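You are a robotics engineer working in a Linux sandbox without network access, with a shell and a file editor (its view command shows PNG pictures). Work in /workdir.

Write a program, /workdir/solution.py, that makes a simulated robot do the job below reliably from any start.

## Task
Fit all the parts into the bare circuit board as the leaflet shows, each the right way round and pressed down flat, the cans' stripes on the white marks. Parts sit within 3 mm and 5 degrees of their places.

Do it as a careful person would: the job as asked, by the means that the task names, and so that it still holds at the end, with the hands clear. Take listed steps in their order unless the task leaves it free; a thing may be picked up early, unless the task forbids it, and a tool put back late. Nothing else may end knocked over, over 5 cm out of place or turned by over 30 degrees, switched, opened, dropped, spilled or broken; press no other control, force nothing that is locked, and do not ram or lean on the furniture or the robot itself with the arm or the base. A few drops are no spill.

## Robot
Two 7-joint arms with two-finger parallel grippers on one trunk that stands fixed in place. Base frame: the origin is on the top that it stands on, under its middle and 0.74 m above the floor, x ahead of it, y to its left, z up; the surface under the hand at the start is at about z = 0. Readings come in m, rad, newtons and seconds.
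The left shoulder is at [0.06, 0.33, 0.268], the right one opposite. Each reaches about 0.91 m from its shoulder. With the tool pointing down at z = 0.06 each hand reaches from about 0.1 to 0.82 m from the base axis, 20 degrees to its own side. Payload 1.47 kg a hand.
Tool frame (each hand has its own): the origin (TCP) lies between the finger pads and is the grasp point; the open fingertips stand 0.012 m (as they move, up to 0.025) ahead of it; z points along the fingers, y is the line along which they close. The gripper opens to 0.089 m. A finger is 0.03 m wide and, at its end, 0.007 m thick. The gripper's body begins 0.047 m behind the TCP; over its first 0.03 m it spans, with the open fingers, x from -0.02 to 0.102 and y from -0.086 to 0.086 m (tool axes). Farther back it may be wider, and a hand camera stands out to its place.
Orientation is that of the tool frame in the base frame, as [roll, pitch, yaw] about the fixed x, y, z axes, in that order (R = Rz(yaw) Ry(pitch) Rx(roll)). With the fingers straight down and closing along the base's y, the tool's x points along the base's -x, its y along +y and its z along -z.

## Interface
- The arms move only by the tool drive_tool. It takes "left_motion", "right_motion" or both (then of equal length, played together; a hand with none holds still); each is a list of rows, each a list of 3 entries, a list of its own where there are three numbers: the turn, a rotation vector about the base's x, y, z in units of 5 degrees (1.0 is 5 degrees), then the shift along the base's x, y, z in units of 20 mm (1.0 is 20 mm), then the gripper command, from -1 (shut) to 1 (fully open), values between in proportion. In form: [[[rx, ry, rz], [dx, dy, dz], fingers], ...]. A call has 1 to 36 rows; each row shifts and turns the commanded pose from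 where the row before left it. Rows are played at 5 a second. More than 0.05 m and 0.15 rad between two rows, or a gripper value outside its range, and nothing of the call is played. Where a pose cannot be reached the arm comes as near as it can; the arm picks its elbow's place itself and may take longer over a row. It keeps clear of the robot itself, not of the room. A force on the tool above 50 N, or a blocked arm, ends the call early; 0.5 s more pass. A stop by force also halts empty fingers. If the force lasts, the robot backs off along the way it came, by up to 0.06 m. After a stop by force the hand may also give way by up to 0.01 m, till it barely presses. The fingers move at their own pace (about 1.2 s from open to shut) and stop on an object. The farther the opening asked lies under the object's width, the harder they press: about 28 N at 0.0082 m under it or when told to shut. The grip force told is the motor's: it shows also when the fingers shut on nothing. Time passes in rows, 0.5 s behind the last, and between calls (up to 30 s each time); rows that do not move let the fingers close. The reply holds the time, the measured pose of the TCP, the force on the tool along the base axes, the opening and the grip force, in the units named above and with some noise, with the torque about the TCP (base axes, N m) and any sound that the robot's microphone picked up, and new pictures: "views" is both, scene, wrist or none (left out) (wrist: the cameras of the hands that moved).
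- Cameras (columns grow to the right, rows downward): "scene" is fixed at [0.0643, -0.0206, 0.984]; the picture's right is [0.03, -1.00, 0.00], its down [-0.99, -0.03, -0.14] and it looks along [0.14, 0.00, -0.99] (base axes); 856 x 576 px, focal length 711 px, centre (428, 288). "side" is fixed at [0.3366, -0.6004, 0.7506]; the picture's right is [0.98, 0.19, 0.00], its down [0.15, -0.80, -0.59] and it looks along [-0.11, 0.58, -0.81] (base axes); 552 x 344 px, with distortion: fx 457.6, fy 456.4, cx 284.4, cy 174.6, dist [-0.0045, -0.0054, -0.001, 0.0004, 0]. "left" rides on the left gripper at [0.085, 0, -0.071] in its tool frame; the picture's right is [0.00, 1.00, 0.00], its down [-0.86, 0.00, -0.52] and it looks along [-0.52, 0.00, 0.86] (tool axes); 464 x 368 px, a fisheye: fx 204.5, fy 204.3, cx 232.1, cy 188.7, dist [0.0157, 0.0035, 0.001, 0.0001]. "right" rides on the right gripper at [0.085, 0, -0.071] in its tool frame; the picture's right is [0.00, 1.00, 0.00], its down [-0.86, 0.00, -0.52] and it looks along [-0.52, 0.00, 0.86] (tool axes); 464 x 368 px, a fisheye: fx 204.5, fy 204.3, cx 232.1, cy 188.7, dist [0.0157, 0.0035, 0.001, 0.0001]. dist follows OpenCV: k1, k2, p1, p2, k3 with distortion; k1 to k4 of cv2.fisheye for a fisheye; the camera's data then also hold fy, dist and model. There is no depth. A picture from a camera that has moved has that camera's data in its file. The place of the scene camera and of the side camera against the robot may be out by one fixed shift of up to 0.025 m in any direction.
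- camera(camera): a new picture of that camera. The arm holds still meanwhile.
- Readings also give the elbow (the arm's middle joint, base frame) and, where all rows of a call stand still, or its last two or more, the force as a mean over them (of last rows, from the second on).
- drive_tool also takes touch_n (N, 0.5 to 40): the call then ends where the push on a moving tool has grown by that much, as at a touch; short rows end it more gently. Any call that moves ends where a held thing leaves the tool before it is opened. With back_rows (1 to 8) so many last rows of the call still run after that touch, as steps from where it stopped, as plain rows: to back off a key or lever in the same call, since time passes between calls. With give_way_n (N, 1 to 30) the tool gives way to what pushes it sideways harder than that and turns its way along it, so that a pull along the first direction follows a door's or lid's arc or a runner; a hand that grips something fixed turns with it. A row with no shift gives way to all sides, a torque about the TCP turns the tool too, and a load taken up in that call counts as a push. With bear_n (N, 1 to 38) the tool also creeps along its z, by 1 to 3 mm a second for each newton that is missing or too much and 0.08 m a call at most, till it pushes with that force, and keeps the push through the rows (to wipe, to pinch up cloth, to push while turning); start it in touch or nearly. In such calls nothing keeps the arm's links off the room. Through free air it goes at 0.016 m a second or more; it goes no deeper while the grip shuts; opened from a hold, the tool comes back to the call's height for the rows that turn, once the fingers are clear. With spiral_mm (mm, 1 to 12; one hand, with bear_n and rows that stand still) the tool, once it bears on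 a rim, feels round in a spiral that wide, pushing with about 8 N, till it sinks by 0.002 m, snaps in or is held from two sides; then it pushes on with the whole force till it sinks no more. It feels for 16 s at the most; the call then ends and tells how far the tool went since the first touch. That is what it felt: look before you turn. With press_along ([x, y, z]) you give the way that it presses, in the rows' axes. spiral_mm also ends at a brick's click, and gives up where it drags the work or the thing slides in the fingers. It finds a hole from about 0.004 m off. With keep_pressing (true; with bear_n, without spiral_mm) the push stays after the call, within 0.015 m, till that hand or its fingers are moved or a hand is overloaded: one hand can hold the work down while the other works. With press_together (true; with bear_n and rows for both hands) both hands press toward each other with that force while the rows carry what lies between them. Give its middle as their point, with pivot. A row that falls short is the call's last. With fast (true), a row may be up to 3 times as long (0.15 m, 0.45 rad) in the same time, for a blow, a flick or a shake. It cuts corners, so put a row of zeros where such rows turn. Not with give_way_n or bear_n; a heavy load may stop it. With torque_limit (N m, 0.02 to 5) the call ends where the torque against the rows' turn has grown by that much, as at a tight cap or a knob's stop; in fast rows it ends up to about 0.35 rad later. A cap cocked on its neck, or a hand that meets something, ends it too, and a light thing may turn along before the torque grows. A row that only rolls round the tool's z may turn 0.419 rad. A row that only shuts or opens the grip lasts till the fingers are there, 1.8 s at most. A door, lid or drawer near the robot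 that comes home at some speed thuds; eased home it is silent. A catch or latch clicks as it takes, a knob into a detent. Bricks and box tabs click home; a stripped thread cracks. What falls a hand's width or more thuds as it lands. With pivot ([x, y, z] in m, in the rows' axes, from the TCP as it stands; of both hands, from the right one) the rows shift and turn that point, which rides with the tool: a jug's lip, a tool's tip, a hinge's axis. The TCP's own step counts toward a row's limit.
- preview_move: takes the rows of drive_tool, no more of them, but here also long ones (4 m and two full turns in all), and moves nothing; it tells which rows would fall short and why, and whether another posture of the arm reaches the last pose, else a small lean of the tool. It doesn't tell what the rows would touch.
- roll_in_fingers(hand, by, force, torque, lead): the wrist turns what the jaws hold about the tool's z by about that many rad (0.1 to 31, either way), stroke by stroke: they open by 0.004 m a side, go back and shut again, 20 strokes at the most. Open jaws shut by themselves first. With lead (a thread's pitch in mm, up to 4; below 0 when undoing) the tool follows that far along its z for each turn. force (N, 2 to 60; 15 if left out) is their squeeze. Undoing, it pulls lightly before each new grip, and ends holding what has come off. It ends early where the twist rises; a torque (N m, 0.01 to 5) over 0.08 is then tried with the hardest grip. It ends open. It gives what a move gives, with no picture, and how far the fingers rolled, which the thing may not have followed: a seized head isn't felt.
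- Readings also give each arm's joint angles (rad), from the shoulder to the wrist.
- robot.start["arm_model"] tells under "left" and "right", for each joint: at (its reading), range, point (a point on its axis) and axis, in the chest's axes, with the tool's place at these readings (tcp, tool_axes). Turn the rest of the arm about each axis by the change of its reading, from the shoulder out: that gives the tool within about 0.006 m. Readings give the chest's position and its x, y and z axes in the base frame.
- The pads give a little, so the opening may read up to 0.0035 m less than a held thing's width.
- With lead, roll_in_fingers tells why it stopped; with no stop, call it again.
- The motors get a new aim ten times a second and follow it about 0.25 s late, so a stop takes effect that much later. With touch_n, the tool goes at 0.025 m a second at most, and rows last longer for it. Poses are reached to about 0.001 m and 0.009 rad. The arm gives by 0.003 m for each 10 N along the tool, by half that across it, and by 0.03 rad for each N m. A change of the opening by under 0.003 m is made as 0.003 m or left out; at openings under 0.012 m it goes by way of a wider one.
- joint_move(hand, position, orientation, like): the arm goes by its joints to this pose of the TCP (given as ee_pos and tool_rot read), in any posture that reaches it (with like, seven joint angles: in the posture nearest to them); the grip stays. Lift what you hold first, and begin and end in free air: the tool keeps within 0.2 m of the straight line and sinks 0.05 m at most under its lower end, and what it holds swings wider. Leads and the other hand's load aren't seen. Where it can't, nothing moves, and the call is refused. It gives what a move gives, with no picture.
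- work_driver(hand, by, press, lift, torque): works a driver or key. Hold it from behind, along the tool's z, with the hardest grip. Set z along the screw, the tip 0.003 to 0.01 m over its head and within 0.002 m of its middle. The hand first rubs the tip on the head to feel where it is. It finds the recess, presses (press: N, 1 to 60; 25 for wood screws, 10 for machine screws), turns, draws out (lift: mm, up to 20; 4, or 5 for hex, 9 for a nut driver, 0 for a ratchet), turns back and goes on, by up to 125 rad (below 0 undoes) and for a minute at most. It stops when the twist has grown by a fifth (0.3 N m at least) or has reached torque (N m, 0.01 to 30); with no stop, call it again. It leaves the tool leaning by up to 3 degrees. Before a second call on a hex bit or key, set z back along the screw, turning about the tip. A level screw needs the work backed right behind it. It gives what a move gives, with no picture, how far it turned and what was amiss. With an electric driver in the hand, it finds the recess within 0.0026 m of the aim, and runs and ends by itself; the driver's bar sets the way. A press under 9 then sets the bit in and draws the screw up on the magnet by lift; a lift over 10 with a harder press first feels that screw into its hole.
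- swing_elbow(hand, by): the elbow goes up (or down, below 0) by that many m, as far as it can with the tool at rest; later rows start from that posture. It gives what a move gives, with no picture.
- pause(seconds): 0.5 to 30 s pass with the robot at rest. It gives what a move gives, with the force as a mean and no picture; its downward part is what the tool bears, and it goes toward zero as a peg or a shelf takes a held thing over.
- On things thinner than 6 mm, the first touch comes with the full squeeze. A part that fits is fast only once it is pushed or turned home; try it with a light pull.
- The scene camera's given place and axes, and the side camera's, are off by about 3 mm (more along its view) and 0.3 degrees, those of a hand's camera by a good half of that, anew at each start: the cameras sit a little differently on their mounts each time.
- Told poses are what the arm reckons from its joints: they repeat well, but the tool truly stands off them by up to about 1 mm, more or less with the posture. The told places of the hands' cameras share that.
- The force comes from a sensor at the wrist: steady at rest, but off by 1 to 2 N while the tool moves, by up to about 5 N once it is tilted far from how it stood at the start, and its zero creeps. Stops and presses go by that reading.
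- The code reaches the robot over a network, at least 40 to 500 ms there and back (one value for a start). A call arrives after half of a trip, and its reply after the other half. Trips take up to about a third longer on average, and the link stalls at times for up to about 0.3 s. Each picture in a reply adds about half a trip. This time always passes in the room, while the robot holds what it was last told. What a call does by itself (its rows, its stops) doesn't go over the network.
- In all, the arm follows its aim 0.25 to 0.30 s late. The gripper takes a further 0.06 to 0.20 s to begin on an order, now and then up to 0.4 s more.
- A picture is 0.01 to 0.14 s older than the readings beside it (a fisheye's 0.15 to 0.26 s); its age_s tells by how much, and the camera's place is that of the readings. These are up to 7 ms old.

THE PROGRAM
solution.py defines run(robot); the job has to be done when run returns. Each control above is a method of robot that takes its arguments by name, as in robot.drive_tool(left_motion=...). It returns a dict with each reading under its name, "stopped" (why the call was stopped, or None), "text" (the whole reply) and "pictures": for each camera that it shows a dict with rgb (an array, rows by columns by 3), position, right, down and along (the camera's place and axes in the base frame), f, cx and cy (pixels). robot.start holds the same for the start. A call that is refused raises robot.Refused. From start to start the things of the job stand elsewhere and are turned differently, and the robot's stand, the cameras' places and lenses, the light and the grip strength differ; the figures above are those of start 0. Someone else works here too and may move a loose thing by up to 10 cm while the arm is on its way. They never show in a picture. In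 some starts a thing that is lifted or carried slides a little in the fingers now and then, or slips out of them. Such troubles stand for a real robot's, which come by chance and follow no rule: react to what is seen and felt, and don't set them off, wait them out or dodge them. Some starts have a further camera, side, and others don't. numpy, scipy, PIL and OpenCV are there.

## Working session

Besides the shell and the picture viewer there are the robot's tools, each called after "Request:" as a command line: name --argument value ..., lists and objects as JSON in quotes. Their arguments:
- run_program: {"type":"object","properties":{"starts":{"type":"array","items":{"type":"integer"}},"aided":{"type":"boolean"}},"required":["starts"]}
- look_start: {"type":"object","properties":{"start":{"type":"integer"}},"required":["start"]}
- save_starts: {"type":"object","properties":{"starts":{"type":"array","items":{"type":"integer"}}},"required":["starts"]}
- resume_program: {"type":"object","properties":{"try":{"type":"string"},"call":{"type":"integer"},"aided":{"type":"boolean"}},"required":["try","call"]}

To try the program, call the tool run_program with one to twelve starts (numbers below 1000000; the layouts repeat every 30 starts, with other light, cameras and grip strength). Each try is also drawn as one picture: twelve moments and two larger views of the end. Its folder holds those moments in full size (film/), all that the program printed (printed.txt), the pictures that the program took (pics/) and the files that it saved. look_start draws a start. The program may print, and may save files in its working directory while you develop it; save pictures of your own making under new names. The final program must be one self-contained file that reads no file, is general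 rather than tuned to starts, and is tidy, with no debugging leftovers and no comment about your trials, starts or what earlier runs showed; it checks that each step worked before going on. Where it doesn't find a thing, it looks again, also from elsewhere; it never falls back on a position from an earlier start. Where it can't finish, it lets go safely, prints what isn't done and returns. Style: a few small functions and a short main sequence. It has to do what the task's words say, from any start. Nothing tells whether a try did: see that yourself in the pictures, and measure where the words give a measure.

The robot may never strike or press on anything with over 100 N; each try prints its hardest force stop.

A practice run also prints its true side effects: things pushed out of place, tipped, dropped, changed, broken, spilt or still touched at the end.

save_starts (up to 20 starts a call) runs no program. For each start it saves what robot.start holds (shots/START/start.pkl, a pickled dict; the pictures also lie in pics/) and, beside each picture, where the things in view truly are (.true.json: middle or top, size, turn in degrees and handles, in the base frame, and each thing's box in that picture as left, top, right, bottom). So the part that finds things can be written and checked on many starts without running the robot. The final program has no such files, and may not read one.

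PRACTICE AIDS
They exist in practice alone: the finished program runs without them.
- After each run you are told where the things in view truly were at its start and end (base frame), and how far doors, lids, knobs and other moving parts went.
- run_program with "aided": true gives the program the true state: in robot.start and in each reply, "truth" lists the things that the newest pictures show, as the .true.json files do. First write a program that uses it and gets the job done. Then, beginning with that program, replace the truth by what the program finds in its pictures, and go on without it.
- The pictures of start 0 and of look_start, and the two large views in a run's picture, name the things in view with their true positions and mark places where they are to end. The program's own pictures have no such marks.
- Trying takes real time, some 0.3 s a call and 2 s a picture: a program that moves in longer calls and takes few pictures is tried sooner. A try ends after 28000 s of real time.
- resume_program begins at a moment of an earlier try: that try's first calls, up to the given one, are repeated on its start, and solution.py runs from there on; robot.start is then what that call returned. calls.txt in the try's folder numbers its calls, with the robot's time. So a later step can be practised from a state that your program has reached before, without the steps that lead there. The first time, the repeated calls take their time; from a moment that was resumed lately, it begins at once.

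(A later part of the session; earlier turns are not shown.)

```bash
cd /workdir && for k in 5 8 6; do cut -c1-230 runs/035_start$k/trace.txt | grep -v -e PREVIEW -e 'cal ' -e 'forced drop' -e 'laid in the open' -e confirm | sed 's/array//g; s/  */ /g; s/stopped in row//; s/the force on the tool changed by as much as was asked.*/touch/'; done
```

```text
[ 0] ===== survey call 0
[ 104] ===== J1 call 78
[ 124] choose right [(0.13, 'r', 258, 16, '*'), (0.18, 'r', 258, 16), (0.43, 'l', 197, 16)] 0.13
[ 146] closed 16.0 16.0 [0.1 0. 0.5] [-0.5 0.5 0.3] 
[ 150] DROPPED at [207.8 54. 130. ]
[ 170] spots [[198.0, 112.0, 8.0]]
[ 209] lying 6 1.57 (([199.4, 111.3, 7.7]), 'z', ([ 69.5, -71.9, 0. ]), 'x', ([ 0., -0., -100.])) [('green termin', 11.0, 90, [197.0, 114.0, 8.0])]
[ 209] choose right [(1.8, 'r', 162, 21, '*'), (1.81, 'l', 147, 21), (1.86, 'r', 162, 21)] 1.8
[ 254] closed 20.7 20.5 [-0.2 0. 0. ] [-0.8 0.6 0.3] 
[ 255] choose right [(0.46, 'r', 257, 20, '*'), (0.77, 'r', 257, 20), (0.83, 'r', 68, 20)] 0.46
[ 270] laid [204.3 284.1 130.7]
[ 316] lying 4 1.65 (([204.6, 283.4, 21.6]), 'z', ([-72.4, -69. , -0. ]), 'x', ([ 0., -0., -100.])) [('green termin', 86.0, 90, [207.0, 286.0, 22.0])]
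[ 316] choose right [(0.32, 'r', 212, 12, '*'), (0.47, 'r', 212, 12), (0.58, 'l', 236, 12)] 0.32
[ 357] closed 12.1 12.0 [ 0.6 0. -0.4] [-0.7 1.2 0.3] 
[ 388] held [-1. -0.8 -0.2][-2.4 0.7 2.4] [('green termin', 90.0, 45, [279.0, 22.0, 165.0])]
[ 398] closed 16.0 16.5 [0.3 0. 0.5] [-0.2 -0.3 0.1] 
[ 434] press 6 [-0.4 0. 4. ][ 0.1 0.4 -0. ] 11.4/0 9.4/0 7.0/1 5.2/2 4.0/5
[ 436] caught [0.2 0.9 0.1] [ 4. -8.1 0.7]
[ 438] press 21 SNAP [-0.2 0.1 -0.2][-0.2 -0. 0. ] 2.7/6 1.3/6 -0.2/8
[ 438] press 39 SNAP [-0.2 0.1 -0.2][-0.2 -0. 0. ] 
[ 442] ===== U1 call 220
[ 442] choose left [(0.05, 'l', 250, 40, '*'), (0.08, 'l', 250, 40), (0.11, 'l', 70, 40)] 0.05
[ 465] closed 40.0 40.0 [-0.2 0. -0.4] [ 0.2 -0.3 0.3] 
[ 468] DROPPED at [203.6 -34.2 129.5]
[ 488] spots [[146.0, 25.0, 2.0], [276.0, -116.0, 22.0]]
[ 524] lying 6 1.27 (([145.7, 24.4, 2.5]), 'z', ([83.8, 54.3, -4.9]), 'x', ([ 54.4, -83.9, 0. ])) [('green contro', -57.0, 94, [143.0, 23.0, 3.0])]
[ 524] choose left [(1.11, 'l', 288, 40, '*'), (1.12, 'r', 224, 40), (1.15, 'r', 224, 40)] 1.11
[ 563] STOPPED 275  10 (left hand): touch
[ 565] closed 40.0 40.0 [ 0.4 0. -0.2] [-0.9 0.2 3.7] flat
[ 566] choose left [(0.47, 'l', 69, 40, '*'), (0.47, 'l', 160, 40), (0.47, 'l', 250, 40)] 0.47
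[ 578] STOPPED 279  36 (left hand): the held thing left the tool; the commanded pose is now the measured one
[ 578] TROUBLE the part slipped out of the fingers [] ['lay_down', '_drop_travel', 'travel', 'move', 'drive']
[ 593] spots [[287.0, -107.0, 21.0], [267.0, 53.0, 21.0], [268.0, -36.0, 22.0]]
[ 634] lying 6 0.18 (([ 286.5, -110.8, 14. ]), 'z', ([90.4, 4.9, 42.4]), 'x', ([-2.2, 99.7, -6.9])) []
[ 700] lying 6 0.22 (([280. , 56.1, 17.8]), 'z', ([ -0.5, -100. , -0.3]), 'x', ([100. , -0.5, -0.3])) []
[ 764] lying 6 -0.26 (([286.4, -44.7, 21.5]), 'z', ([-93.8, -6.9, 34. ]), 'x', ([ 4.2, -99.5, -8.7])) []
[ 880] spots [[198.0, -22.0, 22.0], [194.0, -19.0, 20.0]]
[ 917] lying 6 0.28 (([198.6, -21.5, 22.7]), 'z', ([-81.5, 57.7, -4.9]), 'x', ([57.7, 81.6, 0. ])) [('green contro', 54.0, 94, [201.0, -22.0, 23.0])]
[ 989] lying 6 0.25 (([198. , -20.8, 23.2]), 'z', ([-81.5, 57.7, -4.9]), 'x', ([57.8, 81.6, 0. ])) [('green contro', 54.0, 94, [201.0, -22.0, 23.0])]
[ 989] choose right [(0.35, 'r', 278, 40, '*'), (0.36, 'l', 212, 40), (0.45, 'r', 278, 34)] 0.35
[1028] STOPPED 499  11 (right hand): touch
[1030] closed 40.0 40.0 [ 0.6 0. -1.3] [1. 1.5 3.9] flat
[1056] held [ 0.8 -0.2 0.8][-1.3 -1.1 -0.4] [('green contro', 0.0, 46, [279.0, 24.0, 165.0])]
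[1069] closed 40.0 40.0 [-0.8 0. 0.5] [0.2 0. 0.2] 
[1098] press 6 [-0.4 -0.5 4.8][-0.2 0.1 -0.2] 12.4/0 9.9/-0 8.0/0 6.5/2 5.1/5 4.8/8
[1100] caught [ 0.3 0.7 -0.4] [-0.7 -6.6 -1.5]
[1103] press 21 SNAP [-0.4 -0.7 0.6][-0. -0.3 -0.1] 4.3/9 3.8/12 0.6/11
[1103] press 39 SNAP [-0.4 -0.7 0.6][-0. -0.3 -0.1] 
[1107] ===== L1 call 544
[1107] choose left [(0.08, 'l', 252, 14, '*'), (0.11, 'l', 252, 14), (0.14, 'l', 252, 14)] 0.08
[1129] closed 14.4 14.7 [0.8 0. 1. ] [0.4 0.2 0.2] 
[1133] DROPPED at [ 250.2 -150.2 130.5]
[1153] spots [[266.0, -167.0, 15.0], [489.0, 21.0, 6.0]]
[1192] lying 6 1.20 (([ 265.8, -168.4, 16.6]), 'z', ([98. , 13.1, 15.2]), 'x', ([ -1.5, -70.8, 70.6])) [('copper ring ', 90.0, 83, [263.0, -168.0, 16.0])]
[1237] choose right [(1.67, 'r', 304, 43, '*'), (1.71, 'r', 304, 43), (1.76, 'l', 164, 43)] 1.67
[1254] STOPPED 604  3 (right hand): touch
[1254] TROUBLE the right hand did not get where it was sent [('[-1.9 2.6 6.9][0.4 0.1 0.1]', ([ 259.6, -163.2, 35.3]), 304, ([ 0.9, -0.1, 0. , 2.8, -0.6, 0.8, 2.9]), ["right joints allow a turn about the tool's 
[1299] lying 6 1.20 (([ 265.6, -167.5, 15.8]), 'z', ([98.2, 15. , 11.9]), 'x', ([ -4. , -44.8, 89.3])) [('copper ring ', 90.0, 83, [263.0, -168.0, 16.0])]
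[1345] choose right [(1.69, 'r', 302, 43), (1.73, 'l', 165, 43), (1.74, 'r', 301, 37, '*')] 1.74
[1365] TROUBLE the fingers did not close on the part as planned [(([ 262.6, -166.8, 38.3]), ([-0.7, 1.9, -0.9])), (([ 262.5, -166.6, 38.4]), ([-0.7, 1.9, -0.6])), 43.2] [] ['persist', 'fit', 'take_lying',
[1410] lying 6 1.21 (([ 268.1, -167.5, 16.4]), 'z', ([99.1, 10.9, 8. ]), 'x', ([ 1.9, 47.6, -87.9])) [('copper ring ', 90.0, 85, [265.0, -168.0, 16.0])]
[1456] choose right [(1.67, 'l', 163, 43), (1.68, 'r', 304, 43), (1.73, 'l', 163, 37)] 1.75
[1465] STOPPED 683  4 (right hand): touch
[1465] TROUBLE the right hand did not get where it was sent [('[ 0.6 -0.4 6.7][-0. -0.1 -0.2]', ([ 264.5, -170.2, 31.4]), 122, ([ 0.7, -0.3, -0. , 3. , -0.2, 0.3, -0.9]), ["right joints allow a turn about the tool
[1501] lying 6 1.24 (([ 268.2, -167.7, 16.2]), 'z', ([99. , 11.4, 8.2]), 'x', ([ 1.6, 49. , -87.2])) [('copper ring ', 90.0, 85, [265.0, -168.0, 16.0])]
[1501] choose left [(1.67, 'l', 163, 43), (1.68, 'r', 303, 43), (1.73, 'l', 163, 37)] 1.76
[1552] closed 43.1 44.0 [0. 0. 0.5] [0. 0.3 0.9] 
[1553] choose left [(0.42, 'l', 70, 44, '*'), (0.42, 'l', 160, 44), (0.42, 'l', 249, 44)] 0.42
[1564] STOPPED 721  9 (left hand): touch
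[1568] laid [ 260.5 -227. 130.6]
[1608] lying 6 1.30 (([ 261.9, -225.3, 21.5]), 'z', ([ 3.1, 99.9, -2.4]), 'x', ([ -0.1, -2.4, -100. ])) [('copper ring ', -92.0, 91, [262.0, -227.0, 22.0])]
[1608] choose left [(0.3, 'l', 159, 35, '*'), (0.42, 'r', 296, 35), (0.45, 'l', 159, 35)] 0.3
[1652] closed 35.2 36.0 [-0.5 0. 0.6] [-0.4 0.5 0.9] 
[1685] held [-0.8 -0.3 0. ][-0.5 -0.3 -0.3] [('copper ring ', -90.0, 45, [279.0, -21.0, 164.0])]
[1700] closed 14.4 14.7 [0.1 0. 0.6] [-1.6 1.1 -2.1] 
[1732] press 6 [ 0. -0. 5.2][-0. 0.1 0.1] 11.6/-0 9.7/-0 7.6/0 6.3/3 5.9/5 5.2/11
[1734] caught [-0.1 2.1 0.5] [-1. -9.8 -9.3]
[1738] press 21 [0.7 1. 3.2][ 0. -0.1 -0. ] 4.8/10 4.6/14 3.4/17 3.2/21
[1740] press 39 SNAP [ 0.6 0.5 -0.2][ 0.3 -0.3 -0.1] 2.5/24 -0.2/23
[ 0] ===== survey call 0
[ 127] ===== F1 call 78
[ 151] choose right [(0.01, 'r', 70, 19, '*'), (0.04, 'r', 70, 19), (0.06, 'r', 250, 19)] 0.01
[ 170] closed 19.0 19.1 [-0.4 0. 0.1] [0. 0.8 0.5] 
[ 174] DROPPED at [278.9 53.4 130.5]
[ 192] spots [[235.0, 115.0, 0.0]]
[ 235] lying 6 0.93 (([235. , 114.9, 2.8]), 'z', ([ 77.9, -62.5, 5. ]), 'x', ([62.6, 78. , 0. ])) [('orange blade', 51.0, 87, [232.0, 117.0, 2.0])]
[ 235] choose right [(1.89, 'r', 159, 25, '*'), (1.94, 'l', 141, 25), (1.95, 'r', 158, 25)] 1.89
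[ 281] STOPPED 135  10 (right hand): touch
[ 282] closed 24.9 25.0 [-0.3 0. -0.3] [1.1 0.1 3. ] flat
[ 284] choose right [(0.05, 'r', 61, 25, '*'), (0.05, 'r', 242, 25), (0.05, 'r', 151, 25)] 0.05
[ 296] STOPPED 140  9 (right hand): touch
[ 300] laid [248.5 9.7 129.8]
[ 345] lying 6 1.04 (([243.2, 9.9, 22.8]), 'z', ([58.5, 80.9, 5. ]), 'x', ([-81. , 58.6, -0. ])) [('orange blade', 144.0, 87, [241.0, 7.0, 22.0])]
[ 388] choose left [(0.69, 'l', 117, 19, '*'), (0.74, 'l', 117, 19), (0.83, 'r', 8, 19)] 0.69
[ 401] STOPPED 179  9 (left hand): touch
[ 403] closed 19.0 18.3 [0. 0. 0.5] [ 0.3 -0.6 0.4] flat
[ 438] held [-0.2 0.4 0.2][-0.7 -0.1 0.9] [('orange blade', 0.0, 45, [280.0, -25.0, 161.0])]
[ 452] closed 19.0 19.1 [-0.1 0. -0.1] [ 0.2 -0.7 0. ] 
[ 487] press 6 [0.1 0.5 5.2][ 0.2 -0. 0.2] 11.1/0 8.7/0 7.2/2 5.7/5 5.2/8
[ 490] caught [ 0.1 1.2 -0.2] [-1.5 -6.5 -2.3]
[ 495] press 21 [0.4 0.3 2.8][ 0.2 -0.1 0.1] 5.2/10 4.6/14 4.4/17 3.2/18 2.8/22
[ 501] press 39 [ 0.6 0.1 -4.7][ 0.1 -0.1 -0.1] 1.8/23 0.6/24 -1.5/24 -2.9/24 -4.7/25
[ 503] caught [ 0.8 -0.2 0.1] [ -3. -4.4 -13.3]
[ 523] press 39 SNAP top 8.9/0 7.3/-0 4.5/-0 2.2/-0 0.5/1 0.2/7 0.1/10 -0.0/13 -0.1/16 -1.2/19
[ 524] ===== C3 call 248
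[ 524] choose right [(0.05, 'r', 67, 16, '*'), (0.08, 'r', 67, 16), (0.11, 'r', 67, 16)] 0.05
[ 549] closed 16.0 16.0 [ 0.7 0. -0.6] [ 0. -0.9 0. ] 
[ 553] DROPPED at [250.2 59. 130. ]
[ 571] spots []
[ 680] spots [[278.0, 113.0, 14.0]]
[ 726] lying 6 1.21 (([277.4, 113.5, 12.7]), 'z', ([ 0., 0., -100.]), 'x', ([-14.1, 99. , 0. ])) [('black can ca', 96.0, 180, [278.0, 113.0, 16.0])]
[ 726] choose right [(1.26, 'r', 146, 16, '*'), (1.27, 'l', 143, 16), (1.33, 'r', 145, 16)] 1.26
[ 774] closed 16.2 16.0 [-0.3 0. 0.2] [ 0.7 -0.5 -0.2] 
[ 775] choose right [(0.7, 'r', 240, 16), (0.85, 'r', 330, 16), (0.85, 'r', 326, 16, '*')] 0.85
[ 798] laid [245.4 95. 131.5]
[ 850] lying 6 1.64 (([243.2, -62.4, 27.4]), 'z', ([ -5.6, -99.8, -1.3]), 'x', ([-26.7, 0.3, 96.4])) [('black can ca', 177.0, 90, [243.0, -60.0, 28.0])]
[ 850] choose right [(0.32, 'r', 150, 16, '*'), (0.45, 'r', 150, 16), (0.48, 'l', 331, 16)] 0.32
[ 895] closed 16.2 15.6 [ 0.1 0. -0.1] [ 0.5 -0.8 -0.3] 
[ 929] held [ 0.7 -0.3 0.3][ 0.6 -0.1 -2.5] [('black can ca', -69.0, 45, [280.0, 22.0, 166.0])]
[ 946] closed 16.0 16.0 [ 0.2 0. -0.5] [0.8 0. 0.6] 
[ 976] roll [0.3 0.2 0.6][0. 0. 5.7] [('black can ca', -88.0, 0, [238.0, 22.0, 60.0])]
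[ 987] press 6 [ 0. -0.3 5.1][-0.2 0.2 0.3] 11.2/0 9.0/0 7.2/2 5.9/5 5.1/8
[ 989] caught [-0.1 0.9 -0.4] [ 2.2 -6.7 -1.1]
[ 991] press 15 [ 0.4 -0.5 5.1][-0.1 -0.2 0.1] 5.2/10 5.1/15
[ 998] press 6 [ 0. -0.1 5.1][-0.3 0.1 -0.1] 8.9/0 7.2/0 6.7/4 5.1/7
[1001] caught [-0.4 0.8 -0.9] [ 0.2 -6.7 -0.3]
[1006] press 17 SNAP [ 0.6 -0.1 -0.3][-0.1 -0.2 0. ] 5.0/9 5.1/15 2.5/12 -0.3/12
[1006] press 39 SNAP [ 0.6 -0.1 -0.3][-0.1 -0.2 0. ] 
[1011] ===== T1 call 480
[1011] choose left [(0.0, 'l', 33, 42, '*'), (0.01, 'r', 62, 42), (0.03, 'l', 33, 42)] 0.0
[1031] closed 42.0 42.1 [ 0.2 0. -0.2] [0.8 0.4 0.3] 
[1035] DROPPED at [260.7 4.1 129.8]
[1053] spots [[344.0, 183.0, 33.0]]
[1109] lying 6 1.38 (([344.3, 182.7, 32.3]), 'z', ([-28.6, -95.3, -9.7]), 'x', ([-95.8, 28.8, -0.4])) []
[1156] choose left [(1.01, 'l', 101, 42, '*'), (1.07, 'l', 100, 42), (1.07, 'l', 101, 42)] 1.01
[1168] closed 42.0 42.1 [0. 0. 0.1] [0.6 0.2 1.2] 
[1170] choose left [(0.1, 'l', 65, 42, '*'), (0.1, 'l', 155, 42), (0.1, 'l', 245, 42)] 0.1
[1186] laid [245.1 -70. 130.2]
[1227] lying 6 1.15 (([245.1, -70.5, 37.7]), 'z', ([-99.9, 0.9, -4.8]), 'x', ([ 0.9, 100. , -0. ])) []
[1227] choose right [(0.3, 'r', 233, 42, '*'), (0.31, 'l', 243, 42), (0.45, 'r', 233, 42)] 0.3
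[1270] closed 42.0 42.1 [-0.2 0. -0.4] [ 0.5 -0.6 -0.1] 
[1302] held [ 0.2 -0.7 -0.3][-1.1 -0.3 0.1] []
[1318] closed 42.0 42.1 [0.9 0. 0.1] [0.8 0.4 0.9] 
[1356] press 6 [-0.1 -0.2 5.2][-0.1 0.2 -0.1] 11.4/0 9.6/0 7.0/2 5.7/4 5.2/7
[1358] caught [ 0.3 1.1 -0.1] [-0.9 -7.3 0.5]
[1362] press 21 SNAP [0.1 0.1 0.4][-0. -0. -0.] 4.8/9 4.0/11 3.3/14 0.4/12
[1362] press 39 SNAP [0.1 0.1 0.4][-0. -0. -0.] 
[ 0] ===== survey call 0
[ 105] ===== C2 call 79
[ 125] choose right [(0.01, 'r', 65, 16, '*'), (0.04, 'r', 65, 16), (0.07, 'r', 65, 16)] 0.01
[ 141] closed 16.0 16.1 [-0.5 0. 0.2] [-0.2 0. 0.6] 
[ 144] heard: thud
[ 144] DROPPED at [281.1 90.3 130.5]
[ 158] spots [[246.0, 191.0, 22.0]]
[ 196] lying 6 1.65 (([246. , 192. , 22.6]), 'z', ([ 98. , -20.1, -0. ]), 'x', ([-16. , -77.7, -60.9])) [('black can ca', -102.0, 90, [242.0, 192.0, 22.0])]
[ 196] choose right [(0.3, 'r', 84, 16, '*'), (0.41, 'l', 27, 16), (0.45, 'r', 84, 16)] 0.3
[ 244] closed 15.9 16.1 [ 0.3 0. -0.6] [-0.3 -0.3 0.6] 
[ 278] held [-0.6 0.4 -0.5][-0.3 0.2 -2.6] [('black can ca', 25.0, 45, [280.0, 22.0, 165.0])]
[ 290] closed 16.0 16.1 [-0.3 0. 0.5] [-0.2 -0.2 -0.7] 
[ 321] roll [ 0.4 -0.1 0.7][-0. -0. -2.3] [('black can ca', -91.0, 1, [261.0, 21.0, 61.0])]
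[ 330] press 6 [0.2 0.1 3. ][ 0.1 0.1 -0.2] 12.1/-0 9.5/-0 7.3/-0 5.7/2 4.9/5 3.0/6
[ 332] caught [-0. 0.7 -0.1] [ 0.3 -5.9 -1.8]
[ 333] press 15 SNAP [0.1 0.3 0.1][ 0.1 -0.2 0.1] 2.3/8 0.1/6
[ 333] press 39 SNAP [0.1 0.3 0.1][ 0.1 -0.2 0.1] 
[ 338] ===== Q1 call 185
[ 345] choose right [(0.01, 'r', 88, 12, '*'), (0.04, 'r', 88, 12), (0.07, 'r', 88, 12)] 0.01
[ 364] closed 12.0 12.1 [-0.5 0. -0.5] [-0.4 -0.1 0.8] 
[ 368] DROPPED at [291.4 -24.4 129.2]
[ 384] spots [[342.0, -76.0, 14.0], [467.0, 202.0, 13.0], [469.0, 91.0, 11.0]]
[ 419] lying 6 1.65 (([341.1, -76.4, 14.1]), 'z', ([ 94.6, 0.4, -32.4]), 'x', ([ 0.4, -100. , -0.2])) [('heat sink', -90.0, 108, [338.0, -77.0, 15.0])]
[ 419] choose right [(0.7, 'r', 43, 56, '*'), (0.71, 'l', 56, 56), (0.91, 'r', 43, 56)] 0.7
[ 466] closed 56.0 56.1 [ 0.4 0. -0.1] [-0.3 -0.2 0.9] 
[ 501] held [-0.8 0.7 0.2][ 0.7 -0.1 0.1] [('heat sink', 0.0, 45, [280.0, 25.0, 163.0])]
[ 514] closed 12.0 12.1 [-0.3 0. 0.2] [-0.6 -1. 0.3] 
[ 546] press 6 [-0.3 -0.2 5.4][-0. 0.2 0. ] 12.4/-0 10.3/0 8.0/-0 6.5/3 5.9/5 5.4/8
[ 548] caught [-0.3 0.9 -0.1] [-0. -5.1 -1.9]
[ 552] press 21 [ 0. -0.1 3. ][-0.1 0. 0.1] 5.2/9 4.7/12 4.0/16 3.2/19 3.0/21
[ 552] press 39 SNAP [-0.2 -0.3 0. ][-0.3 -0.3 0. ] 0.1/19
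[ 557] ===== C4 call 293
[ 557] choose left [(0.23, 'l', 73, 25, '*'), (0.26, 'l', 73, 25), (0.29, 'l', 73, 25)] 0.23
[ 575] closed 25.0 24.9 [-0.1 0. 0.8] [0.1 0. 0.5] 
[ 579] DROPPED at [ 254.9 -114.1 130. ]
[ 593] spots [[239.0, -37.0, 32.0], [419.0, 143.0, 10.0]]
[ 636] lying 6 1.56 (([240.8, -36.5, 32.9]), 'z', ([ 12.9, -99.2, 0. ]), 'x', ([-37.9, -4.9, -92.4])) [('brown can ca', -172.0, 90, [240.0, -34.0, 33.0])]
[ 636] choose right [(0.3, 'r', 143, 25, '*'), (0.45, 'r', 143, 25), (0.46, 'l', 340, 25)] 0.3
[ 680] closed 25.0 24.9 [0.4 0. 0.5] [-0.4 0.1 1.3] 
[ 712] held [0.3 1.5 0.5][0.3 0.2 0.4] [('brown can ca', 59.0, 45, [279.0, 22.0, 168.0])]
[ 723] closed 25.0 24.9 [-0.2 0. -0.1] [ 0.2 0.5 -0.7] 
[ 754] roll [ 0.2 0. -0.6][-0. 0. -2.1] [('brown can ca', -91.0, 1, [255.0, -77.0, 67.0])]
[ 761] press 6 [0.1 0. 5.4][ 0.1 -0.1 -0.2] 12.0/0 9.9/0 7.8/1 5.9/3 5.4/7
[ 763] caught [ 0.4 1. -0.2] [-1.8 -6.6 1.2]
[ 766] press 21 SNAP [-0. -0.1 0.8][-0.2 -0.2 -0.1] 5.2/7 3.3/7 0.8/8
[ 766] press 39 SNAP [-0. -0.1 0.8][-0.2 -0.2 -0.1] 
```

```bash
cd /workdir; cat build.sh; wc -l src/*.py; cat src/a_kit.py src/b_view.py
```

```text
#!/bin/sh
# usage: build.sh [dev files...]
cat src/[a-y]_*.py "$@" > solution.py && python3 -c "import ast;ast.parse(open('solution.py').read())" && wc -l solution.py
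  253 src/a_kit.py
  213 src/b_view.py
   92 src/c_board.py
  171 src/d_find.py
  205 src/e_hand.py
   94 src/f_bench.py
  113 src/g_grip.py
  153 src/h_insert.py
  190 src/i_fallen.py
   59 src/j_job.py
 1543 total
"""Fit the parts into the circuit board in the leaflet's order, guided by the hand cameras.

Lengths are in metres, except in the drawings of the kit, which are in millimetres. A part's
frame has x to its right, y to its back and z up, from the middle of its pins on its underside;
the board's frame has the same axes, from the middle of its top.
"""
import contextlib
import copy
import functools
import itertools
from collections import namedtuple

import cv2
import numpy as np
from scipy.ndimage import gaussian_filter
from scipy.optimize import least_squares
from scipy.spatial import ConvexHull
from scipy.spatial.transform import Rotation

MM = 0.001
X, Y, Z = np.eye(3)
HUB = np.array([0.27, 0, 0.13])  # a place for the tool in easy reach of both hands, and above all parts
SHOULDERS = {1: np.array([0.06, 0.33]), -1: np.array([0.06, -0.33])}
FEET = [*SHOULDERS.values(), np.zeros(2)]  # where the two arms and the trunk stand on the bench


# ---------------------------------------------------------------- poses

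def pose(place=(0, 0, 0), axes=np.eye(3)):
    matrix = np.eye(4)
    matrix[:3, :3], matrix[:3, 3] = axes, place
    return matrix


def turn(axis, degrees):
    return Rotation.from_rotvec(np.radians(degrees) * np.asarray(axis)).as_matrix()


def turn_between(start, end):
    return Rotation.from_matrix(end[:3, :3] @ start[:3, :3].T).as_rotvec()


def nudged(frame, step, about=None):
    """The frame shifted by step[:3] and turned by step[3:] about a point, by default its origin."""
    about = frame[:3, 3] if about is None else about
    axes = Rotation.from_rotvec(step[3:]).as_matrix()
    return pose(about + step[:3] - axes @ about, axes) @ frame


def carried(frame, points):
    return np.asarray(points) @ frame[:3, :3].T + frame[:3, 3]


def unit(vectors):
    return vectors / np.linalg.norm(vectors, axis=-1, keepdims=True)


def degrees_between(start, end):
    return np.degrees(np.linalg.norm(turn_between(start, end)))


def righting(up):
    """The least turn that brings a direction upright."""
    return Rotation.align_vectors([Z], [up])[0]


inverse = np.linalg.inv


# ---------------------------------------------------------------- the kit

Solid = namedtuple("Solid", "material normals offsets faces corners")
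MATERIALS = dict(black=(36, 36, 39), metal=(175, 177, 182), blue=(32, 80, 155), yellow=(185, 175, 62),
                 green=(45, 115, 72), red=(150, 42, 48), orange=(175, 92, 33), brown=(88, 64, 58),
                 copper=(122, 72, 37), tan=(140, 128, 80), shaded=(85, 85, 88), lettering=(105, 130, 180),
                 hollow=(24, 35, 30))
SIGHTS = np.array([turn(Z, 137.5 * n) @ turn(Y, np.degrees(np.arccos(z))) @ Z
                   for n, z in enumerate(np.linspace(-0.995, 0.995, 200))])
PIN = 6 * MM


def prism(material, outline, low, high, axis=2):
    """A convex solid: an anticlockwise outline drawn out along an axis. Round sides are one face."""
    outline = np.array(outline, float)
    count = len(outline)
    sides = unit((np.roll(outline, -1, 0) - outline) @ [[0, -1], [1, 0]])
    normals = np.vstack([np.c_[sides, np.zeros(count)], -Z, Z])
    offsets = np.r_[(sides * outline).sum(1), -low, high]
    faces = np.r_[np.arange(count) * (count == 4), 4, 5]
    corners = np.array([(*point, height) for point in outline for height in (low, high)])
    return Solid(material, np.roll(normals, axis + 1, 1), offsets * MM, faces, np.roll(corners, axis + 1, 1) * MM)


def box(material, x, y, z):
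    """A box; each side is given as a range, or as a width about the middle."""
    (x0, x1), (y0, y1) = (side if isinstance(side, tuple) else (-side / 2, side / 2) for side in (x, y))
    return prism(material, [(x0, y0), (x1, y0), (x1, y1), (x0, y1)], *z)


def arc(radius, degrees=range(0, 360, 15), middle=(0, 0)):
    return middle + radius * np.c_[np.cos(np.radians(degrees)), np.sin(np.radians(degrees))]


def can(material, radius, height):
    return [prism(material, arc(radius), 0, height),
            prism("metal", arc(0.8 * radius), height - 1, height + 0.1),
            prism("metal", arc(radius + 0.2, range(-122, -57, 16)), 0.11 * height, height - 0.3)]


def hull(corners):
    planes = np.unique(ConvexHull(corners).equations.round(6), axis=0)
    return Solid(None, planes[:, :3], -planes[:, 3], np.zeros(len(planes), int), corners)


def grown(solid, margin):
    return solid._replace(offsets=solid.offsets + margin)


def gaps(points, things):
    """For each point: how far it lies outside the nearest of some things, each a convex solid and its pose."""
    return np.min([(carried(inverse(frame), points) @ solid.normals.T - solid.offsets).max(-1)
                   for solid, frame in things], axis=0)


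def cast(solids, frame, origin, rays):
    """For each ray: the face that it meets first (6 numbers a solid, -1 for none) and its distance."""
    local = inverse(frame)
    origin, rays = carried(local, origin), (rays.reshape(-1, 3) @ local[:3, :3].T).astype(np.float32)
    face, depth = np.full(len(rays), -1), np.full(len(rays), np.inf, np.float32)
    for number, solid in enumerate(solids):
        slope = solid.normals.astype(np.float32) @ rays.T + 1e-9
        distance = (solid.offsets - solid.normals @ origin).astype(np.float32)[:, None] / slope
        entries = np.where(slope < 0, distance, 0)
        entry = entries.max(0)
        hit = np.flatnonzero((entry < np.where(slope > 0, distance, np.inf).min(0)) & (entry < depth) & (entry > 0))
        face[hit], depth[hit] = 6 * number + solid.faces[entries[:, hit].argmax(0)], entry[hit]
    return face, depth


def facing_grid(middle, ahead, radius, step):
    """A square of points across a line of sight, set askew so that no edge runs along its rows."""
    across = turn(ahead, 27) @ unit(np.cross(ahead, np.eye(3)[np.abs(ahead).argmin()]))
    axes = np.array([across, np.cross(ahead, across)])
    ticks = np.arange(-radius, radius + step, step)
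    return middle + np.dstack(np.meshgrid(ticks, ticks)) @ axes, axes


class Kind:
    """A kind of part: its body, its pins, and how far above its underside the fingertips go."""

    def __init__(self, name, body, pins, tip, pin_width=1.0, rolls=False):
        self.name, self.body, self.tip, self.rolls = name, body, tip * MM, rolls
        self.pins, self.pin_width = np.array([(x, y, 0) for x, y in pins]) * MM, pin_width * MM
        self.whole = body + [box("metal", (x - pin_width / 2, x + pin_width / 2), (y - 0.5, y + 0.5), (-PIN / MM, 0))
                             for x, y in pins]
        self.materials = sorted({solid.material for solid in body})
        self.hull = hull(np.vstack([solid.corners for solid in body]))
        self.low, self.high = self.hull.corners.min(0), self.hull.corners.max(0)
        self.size, self.middle = self.high - self.low, (self.high + self.low) / 2
        self.radius = np.linalg.norm(self.hull.corners - self.middle, axis=1).max()

    def looks(self):
        """For each of the SIGHTS: evenly spread points of the body that show, their materials, and each one's area."""
        step = self.radius / 11
        materials = np.array([self.materials.index(solid.material) for solid in self.body] + [-1])
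        points, shown = [], []
        for sight in SIGHTS:
            eye = self.middle + 0.15 * sight
            rays = unit(facing_grid(self.middle, -sight, self.radius, step)[0].reshape(-1, 3) - eye)
            face, depth = cast(self.body, pose(), eye, rays)
            order = np.argsort(depth)
            points.append(eye + rays[order] * np.minimum(depth[order], 0.15 + self.radius)[:, None])
            shown.append(materials[face[order] // 6])
        count = (np.array(shown) >= 0).sum(1).max()
        return np.array(points, np.float32)[:, :count], np.array(shown)[:, :count], (step / MM) ** 2

    def rests(self):
        """The ways to rest on level ground, standing in holes first: which way is up, and the height of the middle."""
        shell, rests = hull(np.vstack([solid.corners for solid in self.whole])), []
        for height, *down in sorted(zip(shell.offsets - shell.normals @ self.middle, *shell.normals.T)):
            up = -np.array(down)
            if gaps(self.middle - height * up, [(shell, pose())]) < 0.4 * MM and all(up @ old < 0.95 for old, _ in rests):
                rests.append((up, height))
        return [(Z, self.middle[2]), *rests]

    def twins(self):
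        """The turns about the middle after which the body fills nearly the same room."""
        return [pose(self.middle - axes @ self.middle, axes) for axes in Rotation.create_group("O").as_matrix()
                if np.abs(np.abs(axes) @ self.size - self.size).max() < 2 * MM]


RELAY = Kind("relay", [box("blue", 19, 15.4, (0, 15.5)), box("lettering", 13, 2, (15, 15.6))],
             [(-6, 6), (7, 0), (-6, -6)], 3)
BUZZER = Kind("buzzer", [prism("black", arc(6), 0, 9.5), prism("metal", arc(1, range(0, 360, 45)), 9, 9.6)],
              [(-3.8, 0), (3.8, 0)], 2, rolls=True)
SMALL_TRANSFORMER = Kind("small transformer", [
    box("black", 18, 16, (0, 3)), box("blue", 19, 6, (3, 18)), box("yellow", 12.5, 14.5, (4.5, 15))],
    [(0, 6), (-6, -6), (6, -6)], 4)
TERMINAL = Kind("terminal", [box("green", 16, 12, (0, 17))]
                + [prism("metal", arc(2.3, range(0, 360, 30), (x, 0)), 16, 17.1) for x in (-3.8, 3.8)]
                + [box("hollow", (x - 2.2, x + 2.2), (-6.1, -5), (2.8, 7.3)) for x in (-3.8, 3.8)],
                [(-3.8, 0), (3.8, 0)], 4)
FILM = Kind("film capacitor", [box("red", 24.8, 9.2, (0.6, 19))], [(-11, 0), (11, 0)], 5)
FUSE = Kind("fuse", [box("orange", 19, 5, (0, 10)), box("orange", 19, 6, (10, 12.5))],
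            [(-4.6, 0), (4.6, 0)], 3.5, pin_width=5)
BLACK_CAN = Kind("black can", can("black", 8, 26.3), [(0, 3.75), (0, -3.75)], 10, rolls=True)
CARD = Kind("control card", [
    box("green", 40, 1.6, (3.5, 28)), box("black", 34, 4, (0, 3.5)),
    box("black", (-14, 2), (-3.5, -0.8), (12, 20)), box("blue", (7.5, 16.5), (-5, -0.8), (14.5, 23.5))],
    [(-15, 0), (-10, 0), (15, 0)], 16)
HEAT_SINK = Kind("heat sink", [box("metal", 56, (-3.5, -0.5), (0, 38))]
                 + [box("shaded", (x - 0.6, x + 0.6), (-0.5, 8.5), (0, 38)) for x in np.linspace(-27.4, 27.4, 11)]
                 + [box("shaded", 54, (-0.5, -0.4), (0, 37.8))]
                 + [box("black", (x - 5, x + 5), (-8, -3.5), (4, 13)) for x in (-17, 0, 17)],
                 [(-24, 0), (24, 0), (0, -7)], 22)
BROWN_CAN = Kind("brown can", can("brown", 12.5, 39.3), [(0, 5), (0, -5)], 22, rolls=True)
INDUCTOR = Kind("inductor", [box("tan", 16, 26, (0, 2))]
                + [prism("copper", arc(r, middle=(0, 19.5)), -x, x, axis=0) for r, x in ((17.6, 4), (15.3, 7.2))],
                [(0, 10), (0, -10)], 15)
LARGE_TRANSFORMER = Kind("large transformer", [
    box("black", 36, 38, (0, 4)), box("yellow", 42, 15, (1.5, 42)), box("yellow", 29, 33, (10, 34)),
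    box("black", 33, 35, (34, 35.5)), box("metal", 32, 9, (41, 42.1))],
    [(-10, 16), (10, 16), (-15, -16), (-5, -16), (5, -16), (15, -16)], 18)
STRIPED = (BLACK_CAN, BROWN_CAN)
KEYED = (RELAY, SMALL_TRANSFORMER, LARGE_TRANSFORMER)  # these look alike from front and back, but their pins don't

Site = namedtuple("Site", "name kind x y z")
LEAFLET = [
    Site("K1", RELAY, 82, -38, 0), Site("BZ", BUZZER, -26, -28, 0),
    Site("T2", SMALL_TRANSFORMER, -52, -38, 0), Site("J1", TERMINAL, -84, -38, 0),
    Site("C5", FILM, 46, -19, 0), Site("C6", FILM, 46, -42, 0),
    Site("F1", FUSE, -84, 34, 8), Site("F2", FUSE, -84, 8, 8),
    Site("C1", BLACK_CAN, -52, 40, 0), Site("C2", BLACK_CAN, -52, 16, 0), Site("C3", BLACK_CAN, -52, -8, 0),
    Site("U1", CARD, 4, -42, 0),
    Site("Q1", HEAT_SINK, -4, 44, 0), Site("Q2", HEAT_SINK, 64, 44, 0),
    Site("C4", BROWN_CAN, 46, 10, 0), Site("L1", INDUCTOR, 84, 4, 0),
    Site("T1", LARGE_TRANSFORMER, -4, 3, 0)]
MAT_TOP, BOARD_TOP = 14 * MM, 20 * MM
BOARD_SIZE = (200 * MM, 110 * MM)
HOLDER = ([box(None, 242, 146, (-20, 0))]
          + [box(None, (x - 9, x + 9), (y - 4, y + 4), (0, 6)) for x in (-106, 106) for y in (-22, 24)]
          + [box(None, (-96, -72), (y - 4, y + 4), (0, 8)) for y in (8, 34)])


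def seat(site):
    """A site's pose on the board."""
    return pose(np.array([site.x, site.y, site.z]) * MM)


PADS = np.vstack([carried(seat(site), site.kind.pins) for site in LEAFLET if not site.z])


# ---------------------------------------------------------------- pictures

def blur(image, sigma):
    return cv2.GaussianBlur(image.astype(np.float32), (0, 0), sigma)


def colour_bins(rgb):
    return (np.log1p(np.clip(rgb, 0, 255) / 12) * 15.4).astype(int) @ [48 * 48, 48, 1]


def colour_density(colours):
    counts = np.bincount(colour_bins(colours).ravel(), minlength=48 ** 3).reshape(48, 48, 48)
    return gaussian_filter((counts / counts.sum()).astype(np.float32), 1.0).ravel()


def material_density(material, ground):
    """The colours that a material takes on in light and shade, with gloss, and blurred into its ground."""
    lit = np.geomspace(0.3, 1.5, 24)[:, None] * MATERIALS[material]
    cast_on = [lit * tint for tint in (1, (1.05, 1, 0.95), (0.95, 1, 1.05), (ground / ground.mean()) ** 0.6)]
    return colour_density(np.array([(colours + gloss) * (1 - mix) + mix * ground
                                    for colours in cast_on for gloss in (-4, 5) for mix in (0, 0.02, 0.1, 0.2)]))


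def told_pose(picture):
    axes = Rotation.from_matrix(np.column_stack([picture["right"], picture["down"], picture["along"]]))
    return pose(picture["position"], axes.as_matrix())


class View:
    """A picture of a fisheye hand camera, taken with the tool at a pose; mount is the camera's pose on the tool."""

    def __init__(self, picture, tool, mount):
        self.rgb, self.dist = picture["rgb"].astype(np.float32), np.r_[1, picture["dist"]][::-1]
        self.focus, self.centre = np.array([picture["f"], picture["fy"]]), np.array([picture["cx"], picture["cy"]])
        self.tool = tool
        self.remount(mount)
        self.open = np.zeros(self.rgb.shape[:2], np.uint8)
        above_gripper = self.open[1:int(0.85 * len(self.open))]
        cv2.circle(above_gripper, self.centre.astype(int), int(0.47 * self.rgb.shape[1]), 1, -1)

    def remount(self, mount):
        frame = self.tool @ mount
        self.place, self.axes = frame[:3, 3], frame[:3, :3]
        return self

    def pixels(self, points):
        local = (points - self.place) @ self.axes
        aside = np.hypot(local[..., :1], local[..., 1:2]) + 1e-12
        angle = np.arctan2(aside, local[..., 2:])
        return self.centre + self.focus * local[..., :2] * angle * np.polyval(self.dist, angle ** 2) / aside

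    def cells(self, points):
        columns, rows = np.moveaxis(self.pixels(points).round().astype(int), -1, 0)
        return rows.clip(0, self.open.shape[0] - 1), columns.clip(0, self.open.shape[1] - 1)

    def sample(self, points):
        """The colours seen at a grid of points."""
        return cv2.remap(self.rgb, self.pixels(points).astype(np.float32), None, cv2.INTER_CUBIC)

    def covers(self, points):
        return self.open[self.cells(points)] > 0

    def without(self, things):
        """This view with known things, each a convex solid and its pose, masked out."""
        view = copy.copy(self)
        view.open = self.open.copy()
        for solid, frame in things:
            outline = cv2.convexHull(self.pixels(carried(frame, solid.corners)).round().astype(np.int32))
            cv2.fillConvexPoly(view.open, outline, 0)
        return view

    def past(self, ground, spot):
        """This view with the ground masked out where an edge of it stands between the camera and a spot."""
        view = self.without([])
        points = facing_grid(spot, unit(spot - self.place), 45 * MM, 0.3 * MM)[0].reshape(-1, 3)
        for solid, frame in ground:
            spot_out, eye_out = carried(inverse(frame), [spot, self.place]) @ solid.normals.T - solid.offsets
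            if eye_out[spot_out.argmax()] < 0:
                view.open[self.cells(points[cast([solid], frame, self.place, points - self.place)[0] >= 0])] = 0
        return view

    def against(self, kind, ground):
        """This view with its evidence: per material of a part and pixel, how much likelier the colour is on it
        than on the ground that some pixels show. A last layer is empty."""
        ground = np.vstack([self.rgb[ground][self.open[ground] > 0][::3], [90, 90, 90]])
        own = [material_density(material, np.median(ground, 0) + 1) for material in kind.materials]
        rival = colour_density(np.multiply.outer([1, 0.8, 0.6], ground)) + 0.05 * sum(own) + 1e-4
        bins, view = colour_bins(self.rgb), copy.copy(self)
        layers = [np.log(np.minimum(0.15 + (density + 5e-5) / rival, 7))[bins] * self.open for density in own]
        view.evidence = np.array(layers + [0 * layers[0]])
        return view

    def weighed(self, kind, spot):
        """This view with its evidence for a part at a spot, against the ground around it."""
        inner = 1.3 * self.focus[0] * kind.radius / np.linalg.norm(spot - self.place)
        away = np.hypot(*(np.indices(self.open.shape).T - self.pixels(spot)[::-1]).T)
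        return self.against(kind, (away > inner) & (away < inner + 30))


def agreement(kind, frames, views):
    """For each pose of a part: how well the views show its materials there, in about square millimetres."""
    points, materials, area = kind.looks
    axes, places = frames[:, :3, :3], frames[:, :3, 3]
    total = 0
    for view in views:
        eyes = np.einsum("nji,nj->ni", axes, view.place - places) - kind.middle
        sight = (eyes @ SIGHTS.T).argmax(1)
        rows, columns = view.cells(points[sight] @ axes.transpose(0, 2, 1) + places[:, None])
        total += view.evidence[materials[sight], rows, columns].sum(1)
    return total * area / len(views)


def drawing(kind, frame, view, points):
    """The picture at a grid of points, the same with each face of a part evenly shaded, the faces, and their depths."""
    seen, shown = view.sample(points), view.covers(points)
    rays = unit(points - view.place)
    face, depth = (layer.reshape(shown.shape) for layer in cast(kind.body, frame, view.place, rays))
    drawn = np.zeros_like(seen)
    for number in np.unique(face):
        mask = (face == number) & shown
        shade = blur(seen * mask[..., None], 4) / (blur(mask, 4)[..., None] + 1e-6)
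        drawn += blur(face == number, 1.5)[..., None] * shade
    return seen, drawn, face, depth


def likeness(kind, frames, views):
    """For some poses of a part at one spot: how clearly its colours show within its blurred rim, and how well
    they show all over, less what a drawing of it leaves unexplained."""
    middle = carried(frames[0], kind.middle)
    materials = np.array([kind.materials.index(solid.material) for solid in kind.body] + [-1])
    totals = np.zeros((len(frames), 4))
    for view in views:
        points, _ = facing_grid(middle, unit(middle - view.place), kind.radius + 6 * MM, 0.5 * MM)
        shown, cells = view.covers(points), view.cells(points)
        for number, frame in enumerate(frames):
            seen, drawn, face, _ = drawing(kind, frame, view, points)
            colours, core = view.evidence[(materials[face // 6], *cells)], shown & (blur(face >= 0, 2) > 0.85)
            errors = np.log1p(((seen - drawn) ** 2).mean(-1) / 40)[shown].sum()
            totals[number] += colours[core].sum(), core.sum(), colours.sum() - 2 * errors, (face >= 0).sum()
    colours, cores, scores, areas = totals.T
    return colours / (cores + 100), scores / areas.mean()


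def pin_marks(kind, frame, views, floor):
    """How well the views show thin lines where a part's pins would be seen above a floor; negative if they don't."""
    total = 0
    for view, pin in itertools.product(views, kind.pins):
        line = carried(frame, pin - np.outer(np.linspace(0.25, 0.9, 5) * PIN, Z))
        rays = line - view.place
        shown = (cast(kind.body, frame, view.place, rays)[1] > 1) & view.covers(line) & (line[:, 2] > floor)
        if shown.any():
            across = unit(np.cross(frame[:3, 2], rays[0]))
            flank = round(2.5 + abs(across @ frame[:3, 0]) * kind.pin_width / MM)
            offsets = np.outer(np.arange(-flank - 2, flank + 3) * 0.5 * MM, across)
            profile = view.sample(line[shown, None] + offsets).mean(0)
            middle = profile[flank:-flank]
            ridge = ((middle - profile[:5]) * (middle - profile[-5:])).mean(-1).max()
            total += shown.mean() * (np.log1p(max(ridge, 0) / 20) - 0.7)
    return total / len(views) / len(kind.pins)


def edge_equations(kind, frame, view):
    """Normal equations for the step of a part's pose that lays its drawn edges on the picture's."""
    step, middle = 0.35 * MM, carried(frame, kind.middle)
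    ahead = unit(middle - view.place)
    points, axes = facing_grid(middle, ahead, kind.radius + 3 * MM, step)
    seen, drawn, face, depth = drawing(kind, frame, view, points)
    depth = cv2.erode(np.minimum(depth, 9), np.ones((5, 5)))
    edges = blur(cv2.Laplacian(face.astype(np.float32), -1) != 0, 1) > 0.05
    use = edges & (depth < 9) & (blur(view.covers(points), 1.5) > 0.98)
    slope = np.stack(np.gradient(drawn, step, axis=(1, 0)), -1)[use] @ axes
    ray, error = unit(points[use] - view.place)[:, None], (drawn - seen)[use]
    slope -= (slope * ray).sum(-1, keepdims=True) / (ray @ ahead)[..., None] * ahead
    arm = view.place + ray * depth[use][:, None, None] - middle
    weight = 1 / np.sqrt(150 + (error ** 2).mean(-1, keepdims=True)) / 5
    rows = (np.concatenate([slope, np.cross(arm, slope)], -1) * weight[..., None]).reshape(-1, 6)
    return rows.T @ rows, rows.T @ (error * weight).ravel()


def in_units(spread):
    """A pose's doubt, given along (mm) and about (degrees) the base axes, in metres and radians."""
    return np.array(spread) * np.repeat([MM, np.radians(1)], 3)


def refine(kind, frame, views, spread):
    """A part's pose fitted to its edges in the views."""
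    prior, total = np.diag(in_units(spread) ** -2), np.zeros(6)
    for _ in range(14):
        matrices, sides = zip(*(edge_equations(kind, frame, view) for view in views))
        step = 1.3 * np.linalg.solve(sum(matrices) + prior, sum(sides) - prior @ total)
        frame, total = nudged(frame, step, carried(frame, kind.middle)), total + step
        if np.linalg.norm(step[:3]) + np.linalg.norm(step[3:]) * kind.radius < 0.03 * MM:
            break
    return frame


def climb(kind, frames, views, spread, keep):
    """The most agreeing of some poses, each bettered by ever smaller random steps; best first, with their scores."""
    random = np.random.default_rng(0)
    frames = frames[np.argsort(-agreement(kind, frames, views))[:keep]]
    for scale in np.geomspace(1, 0.15, 10):
        steps = scale * in_units(spread) * random.normal(size=(len(frames), 24, 6))
        steps[:, 0] = 0
        axes = Rotation.from_rotvec(steps[..., 3:].reshape(-1, 3)).as_matrix().reshape(-1, 24, 3, 3)
        trials = np.repeat(frames[:, None], 24, 1)
        trials[..., :3, :3] = axes @ trials[..., :3, :3]
        trials[..., :3, 3] += steps[..., :3] + (frames[:, None] - trials)[..., :3, :3] @ kind.middle
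        scores = agreement(kind, trials.reshape(-1, 4, 4), views).reshape(-1, 24)
        frames = trials[np.arange(len(frames)), scores.argmax(1)]
    order = np.argsort(-scores.max(1))
    return frames[order], scores.max(1)[order]
```

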